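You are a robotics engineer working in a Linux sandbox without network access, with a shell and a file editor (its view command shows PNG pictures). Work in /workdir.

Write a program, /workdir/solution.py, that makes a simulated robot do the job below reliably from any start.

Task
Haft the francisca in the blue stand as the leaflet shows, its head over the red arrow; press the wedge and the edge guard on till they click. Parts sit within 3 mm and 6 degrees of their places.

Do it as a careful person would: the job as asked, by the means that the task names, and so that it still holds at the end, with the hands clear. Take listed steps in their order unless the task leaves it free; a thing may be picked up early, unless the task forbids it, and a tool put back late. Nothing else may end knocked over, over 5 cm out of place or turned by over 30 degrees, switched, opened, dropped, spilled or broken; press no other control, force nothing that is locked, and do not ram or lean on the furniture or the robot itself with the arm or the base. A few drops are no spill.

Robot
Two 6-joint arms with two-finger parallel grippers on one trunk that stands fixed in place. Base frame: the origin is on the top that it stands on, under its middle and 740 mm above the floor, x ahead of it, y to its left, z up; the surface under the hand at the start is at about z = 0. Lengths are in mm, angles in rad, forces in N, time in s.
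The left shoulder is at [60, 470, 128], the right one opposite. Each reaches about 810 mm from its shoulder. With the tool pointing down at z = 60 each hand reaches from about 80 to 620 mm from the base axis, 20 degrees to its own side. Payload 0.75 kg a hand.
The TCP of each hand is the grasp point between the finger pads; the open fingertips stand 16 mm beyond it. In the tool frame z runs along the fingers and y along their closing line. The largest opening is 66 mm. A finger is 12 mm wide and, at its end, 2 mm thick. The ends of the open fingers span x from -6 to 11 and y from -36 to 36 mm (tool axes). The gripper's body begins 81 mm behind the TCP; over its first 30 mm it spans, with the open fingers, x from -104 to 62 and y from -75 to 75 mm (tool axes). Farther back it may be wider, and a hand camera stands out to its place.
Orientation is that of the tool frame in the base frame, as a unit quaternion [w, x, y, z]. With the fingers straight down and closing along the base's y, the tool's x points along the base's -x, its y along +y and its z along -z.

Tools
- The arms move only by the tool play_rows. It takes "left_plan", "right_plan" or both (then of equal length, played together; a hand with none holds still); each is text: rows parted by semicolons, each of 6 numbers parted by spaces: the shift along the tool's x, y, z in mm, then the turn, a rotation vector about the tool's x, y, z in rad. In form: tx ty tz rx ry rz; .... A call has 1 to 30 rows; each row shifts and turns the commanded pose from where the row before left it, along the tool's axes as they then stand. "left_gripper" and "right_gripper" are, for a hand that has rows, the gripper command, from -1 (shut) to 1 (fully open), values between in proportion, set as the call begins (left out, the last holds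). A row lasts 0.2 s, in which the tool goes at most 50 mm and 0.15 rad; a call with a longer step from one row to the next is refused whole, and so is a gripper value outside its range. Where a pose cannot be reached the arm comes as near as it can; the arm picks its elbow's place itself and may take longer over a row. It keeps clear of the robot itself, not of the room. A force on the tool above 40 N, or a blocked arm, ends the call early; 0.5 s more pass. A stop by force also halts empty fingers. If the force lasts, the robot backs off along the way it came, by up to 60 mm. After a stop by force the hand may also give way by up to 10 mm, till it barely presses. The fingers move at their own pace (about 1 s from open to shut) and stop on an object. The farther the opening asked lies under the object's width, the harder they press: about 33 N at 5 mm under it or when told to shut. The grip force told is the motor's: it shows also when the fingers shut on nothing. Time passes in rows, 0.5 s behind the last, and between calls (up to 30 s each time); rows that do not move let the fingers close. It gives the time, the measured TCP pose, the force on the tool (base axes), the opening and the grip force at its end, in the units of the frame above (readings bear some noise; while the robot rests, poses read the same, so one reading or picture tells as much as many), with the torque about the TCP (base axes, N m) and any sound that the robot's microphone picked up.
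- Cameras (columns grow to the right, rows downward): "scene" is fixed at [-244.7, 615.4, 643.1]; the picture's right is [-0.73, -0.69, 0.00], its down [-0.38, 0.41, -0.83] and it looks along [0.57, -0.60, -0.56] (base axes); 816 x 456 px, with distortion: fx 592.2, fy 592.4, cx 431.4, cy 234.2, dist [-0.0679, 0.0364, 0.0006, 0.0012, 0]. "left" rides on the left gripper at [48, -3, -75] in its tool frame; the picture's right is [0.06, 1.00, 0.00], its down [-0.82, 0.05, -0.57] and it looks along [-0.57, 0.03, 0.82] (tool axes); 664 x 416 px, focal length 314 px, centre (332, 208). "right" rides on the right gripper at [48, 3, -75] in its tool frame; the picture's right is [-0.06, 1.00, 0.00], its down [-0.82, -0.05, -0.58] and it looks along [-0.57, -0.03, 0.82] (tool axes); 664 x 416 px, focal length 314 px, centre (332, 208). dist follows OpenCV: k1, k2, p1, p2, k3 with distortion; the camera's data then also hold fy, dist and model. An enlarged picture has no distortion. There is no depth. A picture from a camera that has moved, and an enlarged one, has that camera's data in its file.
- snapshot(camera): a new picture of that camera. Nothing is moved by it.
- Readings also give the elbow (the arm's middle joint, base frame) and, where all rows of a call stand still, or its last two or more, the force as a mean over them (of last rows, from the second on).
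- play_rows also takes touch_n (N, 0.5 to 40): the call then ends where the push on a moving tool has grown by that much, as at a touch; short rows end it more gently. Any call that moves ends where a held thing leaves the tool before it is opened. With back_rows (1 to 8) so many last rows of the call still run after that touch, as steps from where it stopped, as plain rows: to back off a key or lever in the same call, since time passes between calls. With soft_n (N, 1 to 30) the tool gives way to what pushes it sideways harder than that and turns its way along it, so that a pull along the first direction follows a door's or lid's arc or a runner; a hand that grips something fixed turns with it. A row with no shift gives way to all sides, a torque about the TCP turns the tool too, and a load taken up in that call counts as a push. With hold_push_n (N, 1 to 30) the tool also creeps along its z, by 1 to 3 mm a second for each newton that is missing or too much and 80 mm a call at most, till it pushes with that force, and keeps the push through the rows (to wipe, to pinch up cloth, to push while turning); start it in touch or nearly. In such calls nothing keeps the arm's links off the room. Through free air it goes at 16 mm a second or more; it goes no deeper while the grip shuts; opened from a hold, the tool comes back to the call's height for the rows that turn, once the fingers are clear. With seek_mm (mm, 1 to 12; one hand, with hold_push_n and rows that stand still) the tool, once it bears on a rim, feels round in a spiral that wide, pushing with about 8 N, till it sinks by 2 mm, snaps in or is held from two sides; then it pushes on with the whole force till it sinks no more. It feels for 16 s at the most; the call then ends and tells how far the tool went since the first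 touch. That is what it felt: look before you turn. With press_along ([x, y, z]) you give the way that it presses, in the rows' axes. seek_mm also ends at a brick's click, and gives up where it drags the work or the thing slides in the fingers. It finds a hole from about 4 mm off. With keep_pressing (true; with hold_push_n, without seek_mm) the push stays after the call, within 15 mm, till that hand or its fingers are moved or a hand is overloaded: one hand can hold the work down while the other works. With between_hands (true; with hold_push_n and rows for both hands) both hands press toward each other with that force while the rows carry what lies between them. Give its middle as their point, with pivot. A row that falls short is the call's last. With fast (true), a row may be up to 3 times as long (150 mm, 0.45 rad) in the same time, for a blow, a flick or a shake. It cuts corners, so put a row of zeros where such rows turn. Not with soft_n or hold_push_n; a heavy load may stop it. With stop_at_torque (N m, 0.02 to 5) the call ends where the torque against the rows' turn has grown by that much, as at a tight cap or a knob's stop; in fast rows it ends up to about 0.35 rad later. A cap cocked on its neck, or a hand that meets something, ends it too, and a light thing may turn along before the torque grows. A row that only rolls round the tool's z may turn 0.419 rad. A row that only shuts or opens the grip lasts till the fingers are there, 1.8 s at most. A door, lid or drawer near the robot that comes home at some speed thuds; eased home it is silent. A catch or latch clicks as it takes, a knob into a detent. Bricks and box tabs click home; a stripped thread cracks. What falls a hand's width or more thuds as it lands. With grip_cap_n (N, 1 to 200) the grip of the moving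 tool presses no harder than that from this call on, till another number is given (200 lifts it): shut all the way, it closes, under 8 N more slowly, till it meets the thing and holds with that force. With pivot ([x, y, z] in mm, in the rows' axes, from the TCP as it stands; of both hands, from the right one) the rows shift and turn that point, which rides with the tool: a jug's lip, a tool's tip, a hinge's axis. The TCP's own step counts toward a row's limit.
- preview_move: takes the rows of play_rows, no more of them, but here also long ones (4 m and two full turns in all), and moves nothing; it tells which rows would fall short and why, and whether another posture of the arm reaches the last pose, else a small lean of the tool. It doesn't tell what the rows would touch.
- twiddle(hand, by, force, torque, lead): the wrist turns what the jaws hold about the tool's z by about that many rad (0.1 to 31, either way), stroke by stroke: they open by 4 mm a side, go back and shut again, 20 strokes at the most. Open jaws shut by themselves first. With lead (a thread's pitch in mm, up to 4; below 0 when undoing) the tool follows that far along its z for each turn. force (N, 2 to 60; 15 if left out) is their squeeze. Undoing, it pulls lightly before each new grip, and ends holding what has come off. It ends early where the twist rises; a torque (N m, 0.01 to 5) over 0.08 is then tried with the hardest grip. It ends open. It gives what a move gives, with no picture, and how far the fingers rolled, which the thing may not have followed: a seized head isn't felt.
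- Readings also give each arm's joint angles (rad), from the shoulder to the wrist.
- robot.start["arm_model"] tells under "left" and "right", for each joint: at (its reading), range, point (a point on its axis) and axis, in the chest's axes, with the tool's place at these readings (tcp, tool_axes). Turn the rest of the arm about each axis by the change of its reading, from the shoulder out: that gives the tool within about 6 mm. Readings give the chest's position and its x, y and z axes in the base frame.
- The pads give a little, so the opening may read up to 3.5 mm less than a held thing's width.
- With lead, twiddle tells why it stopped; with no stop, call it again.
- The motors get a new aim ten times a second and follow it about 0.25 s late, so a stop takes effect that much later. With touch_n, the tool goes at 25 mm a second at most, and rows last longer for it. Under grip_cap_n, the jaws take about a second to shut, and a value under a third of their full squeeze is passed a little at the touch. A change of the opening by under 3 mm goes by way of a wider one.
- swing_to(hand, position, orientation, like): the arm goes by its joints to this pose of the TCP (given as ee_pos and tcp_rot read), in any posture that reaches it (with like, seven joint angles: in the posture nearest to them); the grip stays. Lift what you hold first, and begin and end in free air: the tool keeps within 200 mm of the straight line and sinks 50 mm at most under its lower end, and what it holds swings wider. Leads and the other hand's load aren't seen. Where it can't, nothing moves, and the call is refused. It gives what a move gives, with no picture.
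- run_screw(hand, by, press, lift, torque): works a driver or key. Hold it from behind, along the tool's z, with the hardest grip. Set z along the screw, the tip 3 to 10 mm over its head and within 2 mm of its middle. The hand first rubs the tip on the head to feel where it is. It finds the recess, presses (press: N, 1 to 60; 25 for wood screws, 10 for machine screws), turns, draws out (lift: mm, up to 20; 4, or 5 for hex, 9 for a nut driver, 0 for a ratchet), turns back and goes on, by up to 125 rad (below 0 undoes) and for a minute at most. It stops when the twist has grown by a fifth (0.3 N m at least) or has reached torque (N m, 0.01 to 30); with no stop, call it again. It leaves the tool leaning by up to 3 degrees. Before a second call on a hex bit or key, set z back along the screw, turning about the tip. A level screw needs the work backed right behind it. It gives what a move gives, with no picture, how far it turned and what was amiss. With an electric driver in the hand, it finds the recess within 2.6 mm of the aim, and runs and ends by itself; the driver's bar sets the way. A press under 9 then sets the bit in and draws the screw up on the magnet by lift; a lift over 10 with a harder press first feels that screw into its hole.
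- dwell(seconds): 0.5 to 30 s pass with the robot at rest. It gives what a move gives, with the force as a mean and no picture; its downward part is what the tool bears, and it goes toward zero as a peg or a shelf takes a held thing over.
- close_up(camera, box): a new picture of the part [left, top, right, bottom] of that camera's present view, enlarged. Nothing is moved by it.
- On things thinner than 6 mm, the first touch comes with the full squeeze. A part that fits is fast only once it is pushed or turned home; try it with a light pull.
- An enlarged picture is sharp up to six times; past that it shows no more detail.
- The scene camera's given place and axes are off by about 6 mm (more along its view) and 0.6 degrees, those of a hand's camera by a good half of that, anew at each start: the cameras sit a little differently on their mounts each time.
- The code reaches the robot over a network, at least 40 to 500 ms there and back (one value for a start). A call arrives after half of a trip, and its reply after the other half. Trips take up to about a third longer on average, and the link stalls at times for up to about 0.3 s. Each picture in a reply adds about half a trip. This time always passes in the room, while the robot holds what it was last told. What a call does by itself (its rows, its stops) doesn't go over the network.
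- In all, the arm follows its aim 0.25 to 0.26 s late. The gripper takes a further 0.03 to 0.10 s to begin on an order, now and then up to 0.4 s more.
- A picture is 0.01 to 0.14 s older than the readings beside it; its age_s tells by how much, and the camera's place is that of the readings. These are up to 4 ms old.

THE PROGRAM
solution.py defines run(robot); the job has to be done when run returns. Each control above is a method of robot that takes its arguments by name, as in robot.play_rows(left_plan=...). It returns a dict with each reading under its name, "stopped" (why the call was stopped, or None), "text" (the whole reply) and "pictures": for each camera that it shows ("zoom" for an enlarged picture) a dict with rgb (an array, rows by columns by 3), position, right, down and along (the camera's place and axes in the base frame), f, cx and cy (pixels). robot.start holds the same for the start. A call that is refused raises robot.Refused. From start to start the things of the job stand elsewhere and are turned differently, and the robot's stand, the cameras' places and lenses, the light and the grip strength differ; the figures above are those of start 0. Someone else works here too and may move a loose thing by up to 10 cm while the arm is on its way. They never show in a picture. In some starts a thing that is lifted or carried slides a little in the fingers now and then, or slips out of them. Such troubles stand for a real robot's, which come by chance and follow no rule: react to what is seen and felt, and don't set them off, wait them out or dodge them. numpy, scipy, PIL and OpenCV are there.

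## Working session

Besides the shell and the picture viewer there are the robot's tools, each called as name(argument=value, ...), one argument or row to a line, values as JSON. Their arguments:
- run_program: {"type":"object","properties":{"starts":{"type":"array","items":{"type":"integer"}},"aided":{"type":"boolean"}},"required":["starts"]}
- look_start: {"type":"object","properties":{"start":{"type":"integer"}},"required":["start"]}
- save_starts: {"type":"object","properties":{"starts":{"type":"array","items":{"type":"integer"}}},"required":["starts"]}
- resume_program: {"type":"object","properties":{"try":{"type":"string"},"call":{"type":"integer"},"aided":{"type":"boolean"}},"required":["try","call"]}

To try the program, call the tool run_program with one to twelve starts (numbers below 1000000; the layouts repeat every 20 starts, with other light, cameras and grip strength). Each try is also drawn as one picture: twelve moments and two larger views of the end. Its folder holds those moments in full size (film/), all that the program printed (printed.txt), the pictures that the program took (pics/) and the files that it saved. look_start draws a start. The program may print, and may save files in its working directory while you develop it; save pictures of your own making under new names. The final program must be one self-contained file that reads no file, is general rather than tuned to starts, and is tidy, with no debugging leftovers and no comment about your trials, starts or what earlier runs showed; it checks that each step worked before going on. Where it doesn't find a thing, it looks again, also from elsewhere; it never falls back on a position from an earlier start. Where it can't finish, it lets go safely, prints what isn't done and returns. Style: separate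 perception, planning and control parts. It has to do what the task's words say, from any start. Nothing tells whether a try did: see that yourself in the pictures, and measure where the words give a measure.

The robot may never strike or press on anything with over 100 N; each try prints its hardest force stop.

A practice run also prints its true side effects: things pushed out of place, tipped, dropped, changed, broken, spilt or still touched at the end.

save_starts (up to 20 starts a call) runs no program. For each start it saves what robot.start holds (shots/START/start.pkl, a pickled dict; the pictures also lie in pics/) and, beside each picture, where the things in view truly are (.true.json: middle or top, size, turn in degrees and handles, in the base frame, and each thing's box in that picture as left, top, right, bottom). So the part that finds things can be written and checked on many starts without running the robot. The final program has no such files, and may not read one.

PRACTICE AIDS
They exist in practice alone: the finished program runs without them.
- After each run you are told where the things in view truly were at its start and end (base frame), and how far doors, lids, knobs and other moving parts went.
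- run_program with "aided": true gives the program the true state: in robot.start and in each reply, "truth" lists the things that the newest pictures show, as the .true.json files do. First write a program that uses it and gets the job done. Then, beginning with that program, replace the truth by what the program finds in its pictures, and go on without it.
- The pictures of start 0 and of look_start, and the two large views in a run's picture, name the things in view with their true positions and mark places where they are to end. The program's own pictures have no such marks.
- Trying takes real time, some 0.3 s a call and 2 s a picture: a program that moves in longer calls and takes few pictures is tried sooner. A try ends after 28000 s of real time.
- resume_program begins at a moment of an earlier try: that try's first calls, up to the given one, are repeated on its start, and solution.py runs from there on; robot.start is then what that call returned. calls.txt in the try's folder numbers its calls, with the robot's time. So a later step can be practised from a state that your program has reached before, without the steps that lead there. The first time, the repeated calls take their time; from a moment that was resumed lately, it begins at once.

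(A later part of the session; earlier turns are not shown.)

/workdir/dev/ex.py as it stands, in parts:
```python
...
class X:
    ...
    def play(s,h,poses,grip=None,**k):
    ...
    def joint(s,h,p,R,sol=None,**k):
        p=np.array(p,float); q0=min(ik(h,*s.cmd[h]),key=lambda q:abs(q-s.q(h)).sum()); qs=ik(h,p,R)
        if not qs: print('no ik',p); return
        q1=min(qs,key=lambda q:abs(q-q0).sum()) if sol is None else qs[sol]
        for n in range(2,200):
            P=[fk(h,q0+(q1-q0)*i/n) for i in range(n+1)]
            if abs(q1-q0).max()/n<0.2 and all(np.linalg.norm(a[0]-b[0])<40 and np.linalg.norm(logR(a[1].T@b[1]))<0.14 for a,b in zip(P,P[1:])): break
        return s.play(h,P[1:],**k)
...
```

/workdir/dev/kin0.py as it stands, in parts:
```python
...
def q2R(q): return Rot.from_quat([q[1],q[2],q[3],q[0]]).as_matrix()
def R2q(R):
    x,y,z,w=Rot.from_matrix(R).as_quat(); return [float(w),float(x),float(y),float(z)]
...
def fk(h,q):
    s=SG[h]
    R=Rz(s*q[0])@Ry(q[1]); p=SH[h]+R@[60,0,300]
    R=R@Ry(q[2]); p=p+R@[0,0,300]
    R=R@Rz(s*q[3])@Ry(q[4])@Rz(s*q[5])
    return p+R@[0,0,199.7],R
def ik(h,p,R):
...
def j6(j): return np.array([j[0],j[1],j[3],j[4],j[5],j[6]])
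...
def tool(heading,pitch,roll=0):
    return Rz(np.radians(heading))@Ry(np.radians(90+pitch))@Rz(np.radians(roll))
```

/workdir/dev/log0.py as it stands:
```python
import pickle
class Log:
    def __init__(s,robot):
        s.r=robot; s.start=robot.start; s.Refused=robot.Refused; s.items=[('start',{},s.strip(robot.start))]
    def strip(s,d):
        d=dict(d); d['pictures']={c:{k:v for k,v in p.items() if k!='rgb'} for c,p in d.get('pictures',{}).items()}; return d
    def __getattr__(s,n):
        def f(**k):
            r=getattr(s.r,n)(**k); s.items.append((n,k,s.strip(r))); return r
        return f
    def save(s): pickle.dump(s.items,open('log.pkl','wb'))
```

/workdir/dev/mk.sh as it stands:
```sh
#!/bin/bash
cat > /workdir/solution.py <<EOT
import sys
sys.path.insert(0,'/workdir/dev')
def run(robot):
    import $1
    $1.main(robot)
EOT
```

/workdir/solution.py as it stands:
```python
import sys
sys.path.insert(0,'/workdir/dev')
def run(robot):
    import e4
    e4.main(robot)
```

```bash
cd /workdir/dev; head -c 3500 ../runs/006_start17/printed.txt; python3 - <<'E'
import pickle,numpy as np
np.set_printoptions(suppress=True,precision=2,linewidth=200)
D=pickle.load(open('../runs/006_start17/D.pkl','rb'))
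q0=None
for i,(h,c,q,f,m) in enumerate(D):
    if i%43==0: q0=c
    if i%43 in (0,1,2,5,10,11,12,13,14,15,16,17,18,19,20,25,30,31,32,33,34,35,36,37,38,40,42): print(h[0],np.degrees(c-q0)[0].round(1),np.degrees(q-q0),np.degrees(q-c),f,m)
E
```

```text
right [ 450. -300.   60.] -> [1.4 3.7 4.1] [ 1.  -0.5  0. ] None 91.3 [0.4, 0.9, 3.6] 0.1 []
every row is in reach
right hand would fall short: row 2 (row 2: the arm is stretched; short by 636.0 mm and 0.0 rad; no clear posture reaches the last pose from here)
right [ 450. -300.  -10.] -> [ 2.3  4.2 26.8] [ 1.  -0.6  0. ] stopped in row 3 (right hand): the force on the tool changed by as much as was asked; the commanded pose now lies on the row's line, as far along as the tool got 94.5 [1.5, 1.1, 0.3] 0.1 ["stopped in row 3 (right hand): the force on the tool changed by as much as was asked; the commanded pose now lies on the row's line, as far along as the tool got"]
clock: 94.5
left_ee_pos: [299.0, 101.5, 288.7]
left_tcp_rot: [0.38, 0.51, 0.726, -0.262]
left_force: [0.1, 1.0, 1.4]
left_moment: [0.01, -0.07, -0.05]
left_gripper_width: 66.3
left_grasp_force: 0.0
left_joint angles: [0.867, -0.25, 0.0, 1.92, 0.513, 0.604, -0.649]
left_elbow: [49.3, 479.8, 434.2]
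right_ee_pos: [452.3, -295.8, 16.8]
right_tcp_rot: [0.007, -0.259, 0.966, 0.007]
right_force: [1.5, 1.1, 0.3]
right_moment: [0.0, -0.12, -0.04]
right_gripper_width: 0.1
right_grasp_force: 23.6
right_joint angles: [0.412, 0.41, 0.0, 1.735, 0.016, 0.981, -0.12]
right_elbow: [222.7, -398.6, 378.1]
right joints allow a turn about the tool's z of: [3.142, -2.793]
chest position: [-0.0, 0.0, 127.9]
chest axes: [[1.0, 0.0, 0.0], [0.0, 1.0, 0.0], [0.0, 0.0, 1.0]]
stopped in row 3 (right hand): the force on the tool changed by as much as was asked; the commanded pose now lies on the row's line, as far along as the tool got
0 0 0 0 0 0 {} [450.2, -296.7, 16.8] [-1.2, 0.1, 0.2] None 95.4
0 0 -30 0 0 0 {} [446.1, -298.8, 38.4] [-0.4, 0.9, -4.4] None 96.3
0 0 -30 0 0 0 {} [445.5, -298.7, 68.9] [0.5, 0.1, -4.5] None 97.1
swing [448.5, -300.1, 56.9] 98.0
0 0 30 0 0 0 {} [447.9, -300.4, 27.9] [1.3, 0.5, 3.2] None 98.9
0 0 -30 0 0 0 {} [444.9, -301.8, 42.5] [-0.3, 0.5, -4.9] None 99.8
swing [444.9, -301.8, 45.4] 100.7
0 0 35 0 0 0 {} [448.1, -300.1, 23.5] [1.0, 2.2, 2.9] None 101.6
0 0 3 0 0 0 {} [448.7, -300.0, 20.2] [1.8, -0.4, 3.8] None 102.4
0 0 3 0 0 0 {} [449.0, -299.9, 16.9] [1.2, -0.4, 3.6] None 103.3
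0 0 3 0 0 0 {} [448.9, -299.9, 16.6] [2.0, 0.6, 11.3] None 104.2
0 0 3 0 0 0 {} [448.9, -299.9, 16.6] [-0.1, -0.6, 14.7] None 105.0
0 0 3 0 0 0 {} [448.9, -299.9, 16.5] [-3.1, -0.9, 18.7] None 105.9
0 0 3 0 0 0 {} [448.8, -299.9, 16.4] [-4.7, -2.5, 23.1] None 106.7
0 0 3 0 0 0 {} [449.0, -299.9, 16.4] [-6.2, -2.5, 26.8] None 107.6
0 0 3 0 0 0 {} [449.0, -299.8, 16.3] [-8.4, -4.5, 33.4] None 108.5
0 0 3 0 0 0 {} [449.2, -300.8, 16.8] [-5.3, -3.4, -0.1] stopped in row 1 (right hand): the force on the tool passed its limit at 44 N (the readings are from after the stop); the commanded pose is now the measured one 109.7
0 0 3 0 0 0 {} [449.5, -299.8, 16.8] [-1.0, 0.6, 4.7] None 110.5
0 0 3 0 0 0 {} [449.5, -299.8, 16.7] [-0.4, -0.1, 9.3] None 111.4
0 0 3 0 0 0 {} [449.5, -299.8, 16.6] [-1.2, 0.0, 14.6] None 112.2
0 0 3 0 0 0 {} [449.5, -299.8, 16.6] [-4.3, -1.1, 18.6] None 113.1
0 0 3 0 0 0 {} [449.4, -299.8, 16.5] [-6.3, -2.7, 22.7] None 114.0
0 0 -40 0 0 0 {} [445.7, -301.8, 32.0] [-0.5, 0.2, -4.3] None 114.8
0 0 -30 0 0 0 {} [445.5, -302.0, 61.1] [-0.4, -0.2, -4.1] None 115.7
swing [449.0, -301.3, 27.5] 116.7
0 0 0 0 0 0;0 0 0 0 0 0;0 0 0  {'hold_push_n': 15} [448.6, -301.2, 16.3] [-3.5, -2.4, 17.8] None 120.3
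5]
right_moment: [-0.17, 0.3, 0.16]
right_gripper_width: 0.1
right_grasp_force: 0.0
rl 0.0 [-0.1   0.64 -0.28 -0.68 -0.05  0.78] [-0.1   0.64 -0.28 -0.68 -0.05  0.78] [ 6.  -5.   2.1] [ 0.04  0.19 -0.05]
l 0.2 [ 0.42  0.64 -0.22 -0.79 -0.05  0.78] [ 0.22  0.44 -0.02 -0.99 -0.25  0.58] [ 4.5 -4.  -0.6] [-0.06 -0.09 -0.03]
l 0.4 [ 0.42  0.64 -0.22 -0.22  0.18  0.55] [ 0.02  0.24  0.18 -0.62 -0.22  0.15] [ 0.7 -1.4 -0.1] [-0.05 -0.06  0.09]
l 1.0 [ 1.22  0.64 -0.28 -0.28  0.64  1.47] [ 0.22 -0.36  0.72 -1.28 -0.36  0.47] [-2.8  4.8 -4.1] [ 0.11 -0.04 -0.12]
l 2.0 [ 2.08  1.67 -1.48  1.1   1.78  2.27] [ 0.08 -0.33  0.52 -0.9  -0.22  0.27] [-2.3  5.3 -1.9] [ 0.14 -0.02 -0.14]
l 1.8 [ 2.19  1.73 -1.48  1.21  1.78  2.15] [ 0.39 -0.07  0.32 -0.59 -0.02  0.35] [-3.5  3.2 -2.7] [-0.07 -0.03  0.11]
l 1.6 [ 2.08  1.73 -1.48  0.53  1.55  2.15] [ 0.48  0.13  0.12 -1.07 -0.05  0.55] [-0.4  1.9 -1.4] [ 0.07  0.05 -0.14]
l 1.4 [ 1.91  1.73 -1.48  0.41  1.55  2.27] [ 0.51  0.33 -0.08 -0.99  0.15  0.87] [-0.6 -0.9 -0.1] [-0.01  0.04  0.04]
l 1.2 [ 1.79  1.73 -1.48  0.3   1.04  2.15] [ 0.59  0.53 -0.28 -0.9  -0.16  0.95] [ 4.7 -6.4  3.8] [ 0.02  0.23 -0.01]
l 1.0 [ 1.5   1.67 -1.43  0.3   1.15  1.75] [ 0.5   0.67 -0.43 -0.7   0.15  0.75] [ 3.  -6.9  2.7] [-0.08 -0.06  0.1 ]
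l 0.8 [ 1.28  1.44 -1.08  0.3   0.75  0.89] [ 0.48  0.64 -0.28 -0.5  -0.05  0.09] [ 5.8 -6.2  1.6] [ 0.08  0.06 -0.11]
l 0.6 [ 0.87  1.33 -1.08  0.41  0.75  0.89] [ 0.27  0.73 -0.48 -0.19  0.15  0.29] [ 5.  -7.3  2.2] [-0.02 -0.06  0.14]
l 0.4 [ 0.82  0.92 -0.62  0.13  0.35  0.78] [ 0.42  0.52 -0.22 -0.27 -0.05  0.38] [ 5.2 -7.   2.6] [0.04 0.21 0.01]
l 0.2 [ 0.59  0.75 -0.4  -0.28  0.18  0.55] [ 0.39  0.55 -0.2  -0.48 -0.02  0.35] [ 3.9 -6.6  3.6] [0.06 0.09 0.02]
l 0.0 [ 0.47  0.75 -0.28 -0.91  0.06  0.55] [ 0.47  0.75 -0.28 -0.91  0.06  0.55] [ 4.  -4.9  0.7] [-0.08 -0.16 -0.06]
l -1.0 [-0.61 -0.34  0.81 -1.48 -1.14 -0.83] [ 0.39  0.66 -0.19 -0.48 -0.14  0.17] [ 5.4 -6.2  2.7] [ 0.01  0.15 -0.06]
l -2.0 [-1.47 -1.54  2.01 -2.28 -2.17 -1.63] [ 0.53  0.46  0.01 -0.28 -0.17  0.37] [ 5.1 -7.5  3. ] [ 0.1   0.09 -0.01]
l -1.8 [-1.59 -1.54  2.13 -2.11 -2.17 -1.8 ] [ 0.21  0.26  0.33 -0.31 -0.37 -0.  ] [ 2.7 -3.7  1.2] [-0.04 -0.05  0.04]
l -1.6 [-1.59 -1.54  2.13 -2.28 -1.77 -1.51] [ 0.01  0.06  0.53 -0.68 -0.17  0.09] [-0.6  2.  -2.8] [ 0.   -0.15 -0.01]
l -1.4 [-1.42 -1.54  2.01 -2.28 -1.65 -1.34] [-0.02 -0.14  0.61 -0.88 -0.25  0.06] [-2.   4.4 -2.9] [ 0.15 -0.12 -0.05]
l -1.2 [-1.13 -1.37  1.5  -2.11 -0.97 -0.83] [ 0.07 -0.17  0.3  -0.91  0.23  0.37] [-3.5  4.6 -2.3] [ 0.06 -0.03  0.02]
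l -1.0 [-0.79 -1.25  1.5  -1.99 -1.37 -0.71] [ 0.21 -0.25  0.5  -0.99 -0.37  0.29] [-1.8  4.2 -2.9] [ 0.   -0.19 -0.03]
l -0.8 [-0.73 -1.14  1.38 -1.99 -1.02 -0.31] [ 0.07 -0.34  0.58 -1.19 -0.22  0.49] [-4.2  6.5 -5. ] [-0.11 -0.12 -0.03]
l -0.6 [-0.73 -0.85  1.32 -0.79 -0.45 -0.71] [-0.13 -0.25  0.72 -0.19  0.15 -0.11] [-3.   4.1 -2.2] [ 0.02  0.08 -0.05]
l -0.4 [-0.61 -0.85  1.21 -0.79 -0.62 -0.6 ] [-0.21 -0.45  0.81 -0.39 -0.22 -0.2 ] [-3.4  4.3 -2.4] [ 0.18 -0.05 -0.1 ]
l 0.0 [-0.1  -0.45  0.81 -0.62 -0.16 -0.14] [-0.1  -0.45  0.81 -0.62 -0.16 -0.14] [-3.4  5.6 -3.3] [ 0.14 -0.04 -0.13]
l 0.0 [ 0.02 -0.45  0.69 -0.62 -0.22 -0.14] [ 0.02 -0.45  0.69 -0.62 -0.22 -0.14] [-2.5  2.9 -1.4] [ 0.13 -0.07 -0.13]
r 0.0 [-0.58 -0.6   0.86 -0.11 -0.29 -0.09] [-0.58 -0.6   0.86 -0.11 -0.29 -0.09] [-4.8 -7.2 -3.4] [-0.11 -0.01 -0.08]
r 0.2 [-0.24 -0.48  0.8  -0.11 -0.29 -0.09] [-0.44 -0.68  1.   -0.31 -0.49 -0.29] [-4.  -6.8 -4.1] [-0.09 -0.02 -0.01]
r 0.4 [-0.24 -0.37  0.68  0.57 -0.29 -0.09] [-0.64 -0.77  1.08  0.17 -0.69 -0.49] [-4.3 -6.8 -3.9] [ 0.01 -0.13  0.13]
r 1.0 [ 0.45  0.49 -0.52  1.09  0.8   0.54] [-0.55 -0.51  0.48  0.09 -0.2  -0.46] [-4.8 -6.3 -3.9] [ 0.04 -0.09  0.13]
r 2.0 [ 1.82  1.23 -1.32  1.6   1.72  1.92] [-0.18 -0.77  0.68 -0.4  -0.28 -0.08] [-4.5 -7.2 -3.3] [ 0.03 -0.07  0.12]
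r 1.8 [ 1.82  1.29 -1.32  1.6   1.72  1.92] [ 0.02 -0.51  0.48 -0.2  -0.08  0.12] [-3.4 -5.  -2.2] [-0.02 -0.1  -0.02]
r 1.6 [ 1.82  1.29 -1.32  1.6   1.49  1.92] [ 0.22 -0.31  0.28  0.   -0.11  0.32] [-2.4 -1.8 -1.1] [-0.11  0.04 -0.09]
r 1.4 [ 1.71  1.29 -1.32  1.38  1.43  1.63] [ 0.31 -0.11  0.08 -0.02  0.03  0.23] [-1.3  0.2 -1.2] [-0.02  0.08 -0.02]
r 1.2 [ 1.54  1.29 -1.32  1.38  1.43  1.52] [ 0.34  0.09 -0.12  0.18  0.23  0.32] [0.7 2.6 0.3] [-0.04  0.12 -0.12]
r 1.0 [ 1.54  1.23 -1.21  1.09  0.91  1.46] [ 0.54  0.23 -0.21  0.09 -0.09  0.46] [6.2 8.  1.9] [-0.04  0.17 -0.1 ]
r 0.8 [ 1.14  1.12 -1.04  1.09  0.8   1.06] [ 0.34  0.32 -0.24  0.29 -0.    0.26] [5.4 7.4 2.4] [-0.07  0.11 -0.16]
r 0.6 [ 0.91  0.89 -0.75  0.8   0.4   0.95] [ 0.31  0.29 -0.15  0.2  -0.2   0.35] [5.  7.7 2.7] [-0.02  0.12 -0.13]
r 0.4 [ 0.74  0.83 -0.63  0.8   0.34  0.66] [ 0.34  0.43 -0.23  0.4  -0.06  0.26] [3.9 6.2 0.8] [ 0.12  0.   -0.1 ]
r 0.2 [ 0.45  0.43 -0.23  0.52 -0.06  0.32] [ 0.25  0.23 -0.03  0.32 -0.26  0.12] [4.5 8.4 2.8] [ 0.    0.12 -0.11]
r 0.0 [ 0.22  0.32 -0.12  0.52 -0.06  0.14] [ 0.22  0.32 -0.12  0.52 -0.06  0.14] [5.2 7.2 2.3] [-0.07  0.1  -0.11]
r -1.0 [-0.75 -0.66  0.8  -0.57 -1.09 -0.94] [ 0.25  0.34 -0.2   0.43 -0.09  0.06] [5.2 7.1 2.5] [ 0.    0.11 -0.1 ]
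r -2.0 [-1.78 -1.69  1.89 -1.72 -2.07 -1.98] [ 0.22  0.31 -0.11  0.28 -0.07  0.02] [4.3 7.  2.9] [-0.01  0.12 -0.15]
r -1.8 [-1.78 -1.69  1.89 -1.72 -2.07 -1.98] [ 0.02  0.11  0.09  0.08 -0.27 -0.18] [4.4 5.6 1.6] [ 0.06  0.02 -0.01]
r -1.6 [-1.78 -1.69  1.89 -1.49 -1.66 -1.98] [-0.18 -0.09  0.29  0.11 -0.06 -0.38] [-0.2  0.5 -1.6] [ 0.02 -0.11 -0.03]
r -1.4 [-1.78 -1.69  1.89 -1.38 -1.66 -1.98] [-0.38 -0.29  0.49  0.02 -0.26 -0.58] [-0.4 -2.7 -3.3] [-0.01 -0.11  0.11]
r -1.2 [-1.44 -1.69  1.54 -1.2  -1.21 -1.75] [-0.24 -0.49  0.34 -0.   -0.01 -0.55] [-3.9 -5.8 -3.1] [ 0.01 -0.13  0.11]
r -1.0 [-1.27 -1.57  1.49 -0.97 -1.09 -1.46] [-0.27 -0.57  0.49  0.03 -0.09 -0.46] [-4.6 -6.7 -4.2] [ 0.02 -0.12  0.12]
r -0.8 [-1.27 -1.29  1.2  -0.69 -0.86 -1.35] [-0.47 -0.49  0.4   0.11 -0.06 -0.55] [-5.1 -6.6 -3.7] [ 0.04 -0.13  0.1 ]
r -0.6 [-1.04 -1.06  0.97 -0.52 -0.69 -1.29] [-0.44 -0.46  0.37  0.08 -0.09 -0.69] [-3.6 -6.9 -4.1] [ 0.04 -0.13  0.15]
r -0.4 [-0.87 -1.    0.97 -0.29 -0.69 -1.06] [-0.47 -0.6   0.57  0.11 -0.29 -0.66] [-4.1 -5.5 -4.4] [ 0.03 -0.15  0.1 ]
r 0.0 [-0.58 -0.77  0.8  -0.   -0.29 -0.66] [-0.58 -0.77  0.8   0.   -0.29 -0.66] [-4.  -7.6 -3.1] [ 0.01 -0.1   0.13]
r 0.0 [-0.47 -0.77  0.57 -0.   -0.29 -0.54] [-0.47 -0.77  0.57 -0.   -0.29 -0.54] [-2.7 -5.1 -2.9] [-0.02 -0.1   0.11]
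```

```bash
cd /workdir/dev; python3 - <<'E'
from kin0 import *
import pickle,numpy as np
np.set_printoptions(suppress=True,precision=2,linewidth=200)
D=pickle.load(open('../runs/006_start17/D.pkl','rb'))
L=pickle.load(open('../runs/006_start17/log.pkl','rb'))
R=[r for n,k,r in L if n=='play_rows']
j=0
for i,(h,c,q,f,m) in enumerate(D):
    while not (np.allclose(j6(R[j][h+'_joint angles']),q) and np.allclose(R[j][h+'_force'],f)): j+=1
    r=R[j]; j+=1
    qq=min(ik(h,np.array(r[h+'_ee_pos']),q2R(r[h+'_tcp_rot'])),key=lambda a:abs(a-q).sum())
    if i%43==0: q0=c
    if i<43 or i>75: print(h[0],np.degrees(c-q0)[0].round(1),np.degrees(qq-q0),np.degrees(qq-c),np.array(r[h+'_ee_pos'])-fk(h,c)[0],r[h+'_ee_pos'])
print(L[0][2]['text'][:1500]); print(L[0][2]['arm_model'])
E
```

```text
l 0.0 [-0.1   0.61 -0.17 -0.53 -0.03  0.63] [-0.1   0.61 -0.17 -0.53 -0.03  0.63] [ 2.8 -0.6 -3.8] [302.8, 99.4, 286.2]
l 0.2 [ 0.36  0.59 -0.15 -0.81 -0.03  0.79] [ 0.16  0.39  0.05 -1.01 -0.23  0.59] [ 1.46 -0.37 -3.8 ] [300.1, 97.9, 286.0]
l 0.4 [ 0.36  0.57 -0.12 -0.12  0.01  0.5 ] [-0.04  0.17  0.28 -0.52 -0.39  0.1 ] [ 1.74  0.66 -3.19] [299.0, 97.2, 286.4]
l 0.6 [ 0.56  0.5  -0.05 -0.13  0.53  0.66] [-0.04 -0.1   0.55 -0.73 -0.07  0.06] [ 0.32  2.28 -4.19] [296.2, 97.1, 285.2]
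l 0.8 [ 0.93  0.57 -0.1  -0.01  0.55  0.96] [ 0.13 -0.23  0.7  -0.81 -0.25  0.16] [-0.68  2.1  -3.99] [293.8, 95.2, 285.2]
l 1.0 [ 1.17  0.59 -0.22 -0.29  0.58  1.57] [ 0.17 -0.41  0.78 -1.29 -0.42  0.57] [-0.37  2.91 -3.38] [292.7, 94.3, 285.6]
l 1.2 [ 1.14  0.88 -0.55  0.81  1.23  1.3 ] [-0.06 -0.32  0.65 -0.39  0.03  0.1 ] [-0.75  2.72 -3.08] [290.9, 92.4, 285.7]
l 1.4 [ 1.55  0.98 -0.57  0.56  1.02  1.49] [ 0.15 -0.42  0.83 -0.84 -0.38  0.09] [-1.02  2.62 -3.38] [289.2, 90.6, 285.2]
l 1.6 [ 1.6   1.22 -0.85  0.88  1.31  1.64] [-0.   -0.38  0.75 -0.72 -0.29  0.04] [-0.18  2.92 -3.09] [288.6, 89.2, 285.3]
l 1.8 [ 1.77  1.5  -1.27  1.2   1.98  1.94] [-0.03 -0.3   0.53 -0.6   0.18  0.14] [-0.82  2.71 -2.89] [286.5, 87.3, 285.3]
l 2.0 [ 2.17  1.62 -1.4   1.09  1.73  2.42] [ 0.17 -0.38  0.6  -0.91 -0.27  0.42] [-0.85  2.2  -2.19] [285.0, 85.1, 285.8]
l 1.8 [ 2.19  1.61 -1.37  1.19  1.64  2.18] [ 0.39 -0.19  0.43 -0.61 -0.16  0.38] [-2.42  0.31 -2.19] [284.9, 84.9, 286.0]
l 1.6 [ 2.17  1.62 -1.4   0.47  1.55  2.25] [ 0.57  0.02  0.2  -1.13 -0.05  0.65] [-2.48 -0.58 -2.79] [286.3, 85.7, 285.6]
l 1.4 [ 1.97  1.6  -1.39  0.29  1.48  2.5 ] [ 0.57  0.2   0.01 -1.11  0.08  1.1 ] [-2.22 -1.28 -2.98] [288.0, 86.7, 285.6]
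l 1.2 [ 1.8   1.59 -1.31  0.4   0.93  2.12] [ 0.6   0.39 -0.11 -0.8  -0.27  0.92] [-1.45 -2.78 -2.38] [290.2, 86.9, 286.4]
l 1.0 [ 1.41  1.63 -1.37  0.49  1.2   1.66] [ 0.41  0.63 -0.37 -0.51  0.2   0.66] [-0.87 -2.99 -2.88] [292.2, 88.4, 286.1]
l 0.8 [ 1.34  1.37 -1.01  0.37  0.72  0.87] [ 0.54  0.57 -0.21 -0.43 -0.08  0.07] [-1.48 -3.4  -2.99] [293.0, 89.7, 286.2]
l 0.6 [ 0.94  1.31 -1.    0.35  0.73  0.96] [ 0.34  0.71 -0.4  -0.25  0.13  0.36] [-0.38 -3.32 -2.89] [295.5, 91.5, 286.5]
l 0.4 [ 0.88  0.91 -0.58  0.1   0.44  0.95] [ 0.48  0.51 -0.18 -0.3   0.04  0.55] [-1.66 -3.04 -2.89] [295.6, 93.5, 286.7]
l 0.2 [ 0.62  0.68 -0.27 -0.34  0.07  0.74] [ 0.42  0.48 -0.07 -0.54 -0.13  0.54] [-0.74 -2.37 -3.3 ] [297.9, 95.9, 286.5]
l 0.0 [ 0.49  0.62 -0.26 -0.93  0.08  0.58] [ 0.49  0.62 -0.26 -0.93  0.08  0.58] [-0.7 -2.7 -3.8] [299.3, 97.3, 286.2]
l -0.2 [ 0.19  0.23  0.2  -0.7  -0.27  0.41] [ 0.39  0.43  0.   -0.5  -0.07  0.61] [-0.95 -2.04 -3.61] [300.4, 99.7, 286.6]
l -0.4 [-0.01  0.06  0.4  -0.6  -0.64 -0.12] [ 0.39  0.46 -0.   -0.2  -0.24  0.28] [-0.79 -2.58 -3.11] [301.9, 100.9, 287.3]
l -0.6 [-0.21 -0.24  0.72 -0.69 -0.88 -0.33] [ 0.39  0.36  0.12 -0.09 -0.28  0.27] [-1.22 -2.32 -3.12] [302.8, 102.9, 287.5]
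l -0.8 [-0.52 -0.2   0.67 -1.04 -0.82 -0.81] [ 0.28  0.6  -0.13 -0.24 -0.02 -0.01] [-0.13 -2.47 -3.73] [305.2, 104.5, 287.1]
l -1.0 [-0.57 -0.46  0.97 -1.29 -1.28 -1.01] [ 0.43  0.54 -0.03 -0.29 -0.28 -0.01] [-0.64 -2.93 -3.44] [306.0, 105.8, 287.6]
l -1.2 [-1.04 -0.52  0.99 -1.05 -1.06 -1.36] [ 0.16  0.68 -0.21  0.15  0.14 -0.16] [ 0.07 -2.59 -3.65] [308.0, 107.9, 287.6]
l -1.4 [-1.1  -0.93  1.37 -1.6  -1.45 -1.28] [ 0.3   0.47 -0.03 -0.2  -0.05  0.12] [-0.61 -2.15 -3.36] [308.6, 110.1, 288.1]
l -1.6 [-1.27 -1.02  1.56 -1.89 -1.6  -1.63] [ 0.33  0.58 -0.04 -0.29 -0.   -0.03] [-0.58 -2.42 -4.27] [309.9, 111.6, 287.4]
l -1.8 [-1.45 -1.21  1.71 -2.1  -1.83 -1.83] [ 0.35  0.59 -0.09 -0.3  -0.03 -0.03] [-0.44 -2.59 -3.98] [311.3, 113.2, 287.9]
l -2.0 [-1.56 -1.6   2.14 -2.25 -2.21 -1.67] [ 0.44  0.4   0.14 -0.25 -0.21  0.33] [-1.38 -2.36 -3.89] [311.6, 115.2, 288.2]
l -1.8 [-1.5  -1.62  2.15 -2.34 -2.22 -1.56] [ 0.3   0.18  0.35 -0.54 -0.42  0.24] [-0.44 -0.69 -3.58] [311.3, 115.1, 288.3]
l -1.6 [-1.58 -1.62  2.13 -2.2  -1.74 -1.51] [ 0.02 -0.02  0.53 -0.6  -0.14  0.09] [ 0.02  1.58 -4.27] [310.5, 115.6, 287.4]
l -1.4 [-1.53 -1.6   2.11 -1.88 -1.59 -1.71] [-0.13 -0.2   0.71 -0.48 -0.19 -0.31] [ 0.29  2.75 -4.06] [309.5, 115.0, 287.4]
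l -1.2 [-1.12 -1.39  1.57 -2.05 -1.   -0.79] [ 0.08 -0.19  0.37 -0.85  0.2   0.41] [-0.93  1.91 -2.75] [307.0, 112.4, 288.5]
l -1.0 [-0.83 -1.37  1.59 -1.93 -1.43 -0.67] [ 0.17 -0.37  0.59 -0.93 -0.43  0.33] [-0.54  1.97 -1.74] [306.1, 110.7, 289.3]
l -0.8 [-0.69 -1.29  1.56 -2.1  -1.09 -0.19] [ 0.11 -0.49  0.76 -1.3  -0.29  0.61] [-0.53  3.33 -2.83] [304.8, 110.3, 288.0]
l -0.6 [-0.73 -0.91  1.3  -0.75 -0.4  -0.7 ] [-0.13 -0.31  0.7  -0.15  0.2  -0.1 ] [-1.22  2.88 -3.82] [302.8, 108.1, 286.8]
l -0.4 [-0.59 -0.94  1.39 -0.8  -0.79 -0.61] [-0.19 -0.54  0.99 -0.4  -0.39 -0.21] [ 0.01  4.02 -3.21] [302.7, 107.5, 287.2]
l -0.2 [-0.29 -0.62  0.96 -0.73 -0.18 -0.01] [-0.09 -0.42  0.76 -0.53  0.02  0.19] [-0.85  3.36 -3.41] [300.5, 105.1, 286.8]
l 0.0 [-0.01 -0.55  0.84 -0.8  -0.12  0.16] [-0.01 -0.55  0.84 -0.8  -0.12  0.16] [-1.   3.7 -2.9] [299.0, 103.7, 287.1]
l 0.0 [-0.05 -0.52  0.77 -0.59 -0.17 -0.01] [-0.05 -0.52  0.77 -0.59 -0.17 -0.01] [-0.7  3.4 -2.3] [299.3, 103.4, 287.7]
l 0.0 [-0.04 -0.53  0.79 -0.5  -0.3  -0.17] [-0.04 -0.53  0.79 -0.5  -0.3  -0.17] [-0.6  3.2 -2. ] [299.4, 103.2, 288.0]
r -1.4 [-1.77 -1.81  2.   -1.36 -1.74 -1.93] [-0.37 -0.41  0.6   0.04 -0.34 -0.53] [ 0.41 -2.76 -0.56] [308.8, -213.8, 201.0]
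r -1.2 [-1.5  -1.83  1.76 -1.18 -1.32 -1.69] [-0.3  -0.63  0.56  0.02 -0.12 -0.49] [-0.52 -3.15  0.97] [306.7, -212.6, 202.3]
r -1.0 [-1.32 -1.71  1.59 -0.88 -1.14 -1.54] [-0.32 -0.71  0.59  0.12 -0.14 -0.54] [-0.74 -3.14  1.29] [305.3, -211.0, 202.4]
r -0.8 [-1.23 -1.4   1.25 -0.69 -0.93 -1.32] [-0.43 -0.6   0.45  0.11 -0.13 -0.52] [ 0.25 -3.12  1.42] [305.1, -209.4, 202.3]
r -0.6 [-1.03 -1.19  1.09 -0.61 -0.77 -1.17] [-0.43 -0.59  0.49 -0.01 -0.17 -0.57] [ 0.55 -3.4   1.14] [304.2, -208.1, 201.8]
r -0.4 [-0.89 -1.03  1.05 -0.41 -0.72 -1.  ] [-0.49 -0.63  0.65 -0.01 -0.32 -0.6 ] [ 0.76 -3.77  0.56] [303.2, -206.9, 201.0]
r -0.2 [-0.67 -1.12  1.12 -0.16 -0.68 -0.71] [-0.47 -0.92  0.92  0.04 -0.48 -0.51] [-0.03 -4.24  0.98] [301.2, -205.8, 201.2]
r 0.0 [-0.6  -0.93  0.96  0.08 -0.44 -0.66] [-0.6  -0.93  0.96  0.08 -0.44 -0.66] [ 0.3 -4.9  0.8] [300.3, -204.9, 200.8]
r 0.0 [-0.56 -0.87  0.84  0.08 -0.37 -0.62] [-0.56 -0.87  0.84  0.08 -0.37 -0.62] [ 0.3 -4.5  1.1] [300.3, -204.5, 201.1]
r 0.0 [-0.46 -0.88  0.75  0.03 -0.38 -0.51] [-0.46 -0.88  0.75  0.03 -0.38 -0.51] [ 0.2 -3.9  1.6] [300.2, -203.9, 201.6]
clock: 0.0
left_ee_pos: [339.8, 242.6, 189.5]
left_tcp_rot: [-0.008, 0.003, 1.0, 0.006]
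left_force: [0.6, 0.2, 0.3]
left_moment: [0.03, 0.01, 0.02]
left_gripper_width: 66.3
left_grasp_force: 0.1
left_joint angles: [0.682, 0.024, 0.0, 1.672, 0.0, 1.466, 0.675]
left_elbow: [109.7, 427.0, 426.1]
right_ee_pos: [341.8, -76.9, 186.8]
right_tcp_rot: [-0.007, -0.004, 1.0, -0.01]
right_force: [0.2, 0.4, -0.3]
right_moment: [0.01, -0.01, -0.01]
right_gripper_width: 65.9
right_grasp_force: 0.0
right_joint angles: [0.949, 0.471, 0.0, 1.04, 0.0, 1.655, 0.939]
right_elbow: [169.0, -314.9, 369.9]
chest position: [-0.0, 0.0, 127.9]
chest axes: [[1.0, -0.0002, 0.0], [0.0002, 1.0, 0.0], [0.0, 0.0, 1.0]]
{'left': {'at': [0.68207, 0.02391, 0.0, 1.6722, 0.00087, 1.46608, 0.67579], 'range': [[-3.05433, 3.05433], [-1.81514, 1.22173], [0.0, 0.0], [0.03491, 3.10669], [-3.05433, 3.05433], [-1.8326, 2.19911], [-3.05433, 3.05433]], 'point': [[60.0, 470.0, -48.0], [60.0, 470.0, 0.0], [60.0, 470.0, 0.0], [111.8, 428.0, 298.5], [265.8, 302.9, 273.6], [342.8, 240.3, 261.1], [341.1, 241.6, 156.3]], 'axis': [[0.0, 0.0, -1.0], [0.6304, 0.7763, 0.0], [0.0, 0.0, 0.0], [0.6304, 0.7763, 0.0], [-0.7702, 0.6254, 0.1249], [0.6303, 0.7764, -0.0008], [0.0164, -0.0123, 0.9998]], 'slides': [False, False, False, False, False, False, False], 'tcp': [339.6, 242.8, 61.4], 'tool_axes': [[-0.9999, 0.0052, 0.0157], [0.0054, 0.9999, 0.0122], [-0.0156, 0.0123, -0.9998]]}, 'right': {'at': [0.94911, 0.47037, 0.0, 1.03952, 0.00017, 1.65527, 0.93899], 'range': [[-3.05433, 3.05433], [-1.81514, 1.22173], [0.0, 0.0], [0.03491, 3.10669], [-3.05433, 3.05433], [-1.8326, 2.19911], [-3.05433, 3.05433]], 'point': [[60.0, -470.0, -48.0], [60.0, -470.0, 0.0], [60.0, -470.0, 0.0], [170.1, -316.3, 240.5], [286.4, -154.0, 252.6], [344.5, -72.9, 258.7], [343.0, -74.9, 154.0]], 'axis': [[0.0, 0.0, 1.0], [-0.8129, 0.5824, 0.0], [0.0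, 0.0, 0.0], [-0.8129, 0.5824, 0.0], [0.5813, 0.8114, 0.0608], [-0.8129, 0.5824, 0.0002], [-0.0139, -0.019, -0.9997]], 'slides': [False, False, False, False, False, False, False], 'tcp': [341.8, -76.7, 59.0], 'tool_axes': [[-0.9999, -0.0092, 0.0132], [-0.0095, 0.9998, -0.0189], [-0.0131, -0.019, -0.9997]]}}
```

```bash
cd /workdir/dev; cat > e5.py <<'E'
from ex import *
import pickle
def main(robot):
    x=X(robot); rng=np.random.default_rng(1); D=[]
    for h,s in (('left',1),('right',-1)):
        p,R=x.cmd[h]; p=p+[0,0,30]; R=tool(0,90)
        x.last=robot.swing_to(hand=h,position=list(p),orientation=R2q(R),like=x.last[h+'_joint angles']); x.cmd[h]=(p,R)
    x.joint('left',[200,400,300],tool(-30,80)); x.joint('right',[250,-300,300],tool(20,80))
    for h,s in (('left',1),('right',-1)):
        n=0
        while n<22:
            p=np.array([rng.uniform(150,300 if s>0 else 480),s*rng.uniform(30,300),rng.uniform(200,330)]); R=tool(-s*rng.uniform(30,100),rng.uniform(10,90),rng.uniform(-30,30))
            qs=[q for q in ik(h,p,R) if abs(q[3])<1.7 and abs(q[4])>.3]
            if not qs: continue
            q0=min(ik(h,*x.cmd[h]),key=lambda q:abs(q-x.q(h)).sum()); q=qs[0]
            if q[4]<0 or min(fk(h,q0+(q-q0)*t)[0][2] for t in np.linspace(0,1,9))<170: continue
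            x.joint(h,p,R); n+=1
            for d in (rng.choice([-1,1],6),):
              for k in (1,-1):
                qq=q+np.radians(2)*d*k; r=x.play(h,[fk(h,qq)])
                D.append((h,qq,d*k,r[h+'_ee_pos'],r[h+'_tcp_rot'],r[h+'_force'],r[h+'_moment']))
        x.joint(h,[200,s*400,300],tool(-s*30,80))
    pickle.dump(D,open('D.pkl','wb'))
E
./mk.sh e5
```

```text
(no output)
```

run_program(
  starts=[17,19,11],
  aided=true,
)

```text
start 17: the program crashed; ended at 20 s after 13 calls; force stops 0; side effects: none; picture: runs/007_start17/film.png
truly, at the start (base frame, mm): short hickory haft middle [195.0, 54.0, 25.0], turned 0.0 degrees; brass grip ring middle [85.0, 136.0, 7.0], turned 163.0 degrees; leather grip middle [471.0, 25.0, 45.0], turned -91.0 degrees; brass grip ring middle [310.0, 297.0, 17.0], turned -62.0 degrees; copper collar middle [83.0, 245.0, 14.0], turned -19.0 degrees; blunt francisca head middle [350.0, -224.0, 73.0], turned 91.0 degrees; walnut wedge middle [265.0, -175.0, 32.0], turned -90.0 degrees; red leather edge guard middle [157.0, -257.0, 14.0], turned 134.0 degrees; leaflet middle [542.0, 405.0, 133.0], turned -91.0 degrees
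truly, at the end (base frame, mm): short hickory haft middle [195.0, 54.0, 25.0], turned 0.0 degrees; brass grip ring middle [85.0, 136.0, 7.0], turned 163.0 degrees; brass grip ring middle [310.0, 297.0, 17.0], turned -62.0 degrees; copper collar middle [83.0, 245.0, 14.0], turned -19.0 degrees; blunt francisca head middle [350.0, -224.0, 73.0], turned 91.0 degrees; walnut wedge middle [265.0, -175.0, 32.0], turned -90.0 degrees; red leather edge guard middle [157.0, -257.0, 14.0], turned 134.0 degrees
Traceback (most recent call last):
  File "solution.py", line 5, in run
    e5.main(robot)
    ~~~~~~~^^^^^^^
  File "/workdir/dev/e5.py", line 20, in main
    qq=q+np.radians(2)*d*k; r=x.play(h,[fk(h,qq)])
                              ~~~~~~^^^^^^^^^^^^^^
  File "/workdir/dev/ex.py", line 17, in play
    r=s.r.play_rows(**a,**k); s.cmd[h]=(p0,R0); s.last=r
  File "/workdir/dev/log0.py", line 9, in f
    r=getattr(s.r,n)(**k); s.items.append((n,k,s.strip(r))); return r
Refused: row 1 steps farther than a row can; nothing moved

start 19: the program crashed; ended at 21 s after 13 calls; force stops 0; side effects: none; picture: runs/007_start19/film.png
truly, at the start (base frame, mm): short hickory haft middle [245.0, 54.0, 25.0], turned 0.0 degrees; brass grip ring middle [529.0, -10.0, 7.0], turned 50.0 degrees; leather grip middle [322.0, 231.0, 55.0], turned -155.0 degrees; brass grip ring middle [139.0, 289.0, 7.0], turned -80.0 degrees; copper collar middle [187.0, 113.0, 14.0], turned 95.0 degrees; blunt francisca head middle [400.0, -224.0, 73.0], turned 91.0 degrees; walnut wedge middle [315.0, -175.0, 32.0], turned -90.0 degrees; red leather edge guard middle [246.0, -295.0, 8.0], turned 113.0 degrees; leaflet middle [546.0, 380.0, 133.0], turned -92.0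 degrees
truly, at the end (base frame, mm): short hickory haft middle [245.0, 54.0, 25.0], turned 0.0 degrees; brass grip ring middle [529.0, -10.0, 7.0], turned 50.0 degrees; leather grip middle [322.0, 231.0, 55.0], turned -155.0 degrees; brass grip ring middle [139.0, 289.0, 7.0], turned -80.0 degrees; copper collar middle [187.0, 113.0, 14.0], turned 95.0 degrees; blunt francisca head middle [400.0, -224.0, 73.0], turned 91.0 degrees; walnut wedge middle [315.0, -175.0, 32.0], turned -90.0 degrees; red leather edge guard middle [246.0, -295.0, 8.0], turned 113.0 degrees
Traceback (most recent call last):
  File "solution.py", line 5, in run
    e5.main(robot)
    ~~~~~~~^^^^^^^
  File "/workdir/dev/e5.py", line 20, in main
    qq=q+np.radians(2)*d*k; r=x.play(h,[fk(h,qq)])
                              ~~~~~~^^^^^^^^^^^^^^
  File "/workdir/dev/ex.py", line 17, in play
    r=s.r.play_rows(**a,**k); s.cmd[h]=(p0,R0); s.last=r
  File "/workdir/dev/log0.py", line 9, in f
    r=getattr(s.r,n)(**k); s.items.append((n,k,s.strip(r))); return r
Refused: row 1 steps farther than a row can; nothing moved

start 11: the program crashed; ended at 19 s after 13 calls; force stops 0; side effects: none; picture: runs/007_start11/film.png
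truly, at the start (base frame, mm): short hickory haft middle [195.0, 54.0, 25.0], turned 0.0 degrees; brass grip ring middle [382.0, 276.0, 17.0], turned 21.0 degrees; leather grip middle [229.0, 102.0, 36.0], turned 83.0 degrees; brass grip ring middle [481.0, 66.0, 7.0], turned 80.0 degrees; copper collar middle [399.0, -66.0, 14.0], turned 162.0 degrees; blunt francisca head middle [350.0, -224.0, 73.0], turned 91.0 degrees; walnut wedge middle [265.0, -175.0, 32.0], turned -90.0 degrees; red leather edge guard middle [89.0, 1.0, 14.0], turned -106.0 degrees; leaflet middle [564.0, 340.0, 133.0], turned -90.0 degrees
truly, at the end (base frame, mm): short hickory haft middle [195.0, 54.0, 25.0], turned 0.0 degrees; brass grip ring middle [382.0, 276.0, 17.0], turned 21.0 degrees; leather grip middle [229.0, 102.0, 36.0], turned 83.0 degrees; brass grip ring middle [481.0, 66.0, 7.0], turned 80.0 degrees; copper collar middle [399.0, -66.0, 14.0], turned 162.0 degrees; blunt francisca head middle [350.0, -224.0, 73.0], turned 91.0 degrees; walnut wedge middle [265.0, -175.0, 32.0], turned -90.0 degrees; red leather edge guard middle [89.0, 1.0, 14.0], turned -106.0 degrees
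Traceback (most recent call last):
  File "solution.py", line 5, in run
    e5.main(robot)
    ~~~~~~~^^^^^^^
  File "/workdir/dev/e5.py", line 20, in main
    qq=q+np.radians(2)*d*k; r=x.play(h,[fk(h,qq)])
                              ~~~~~~^^^^^^^^^^^^^^
  File "/workdir/dev/ex.py", line 17, in play
    r=s.r.play_rows(**a,**k); s.cmd[h]=(p0,R0); s.last=r
  File "/workdir/dev/log0.py", line 9, in f
    r=getattr(s.r,n)(**k); s.items.append((n,k,s.strip(r))); return r
Refused: row 1 steps farther than a row can; nothing moved
```

```bash
cd /workdir/dev; sed -i 's/r=x.play(h,\[fk(h,qq)\])/r=x.play(h,[fk(h,q),fk(h,qq)])/; s/np.radians(2)\*d/np.radians(1.8)*d/' e5.py
```

```text
(no output)
```

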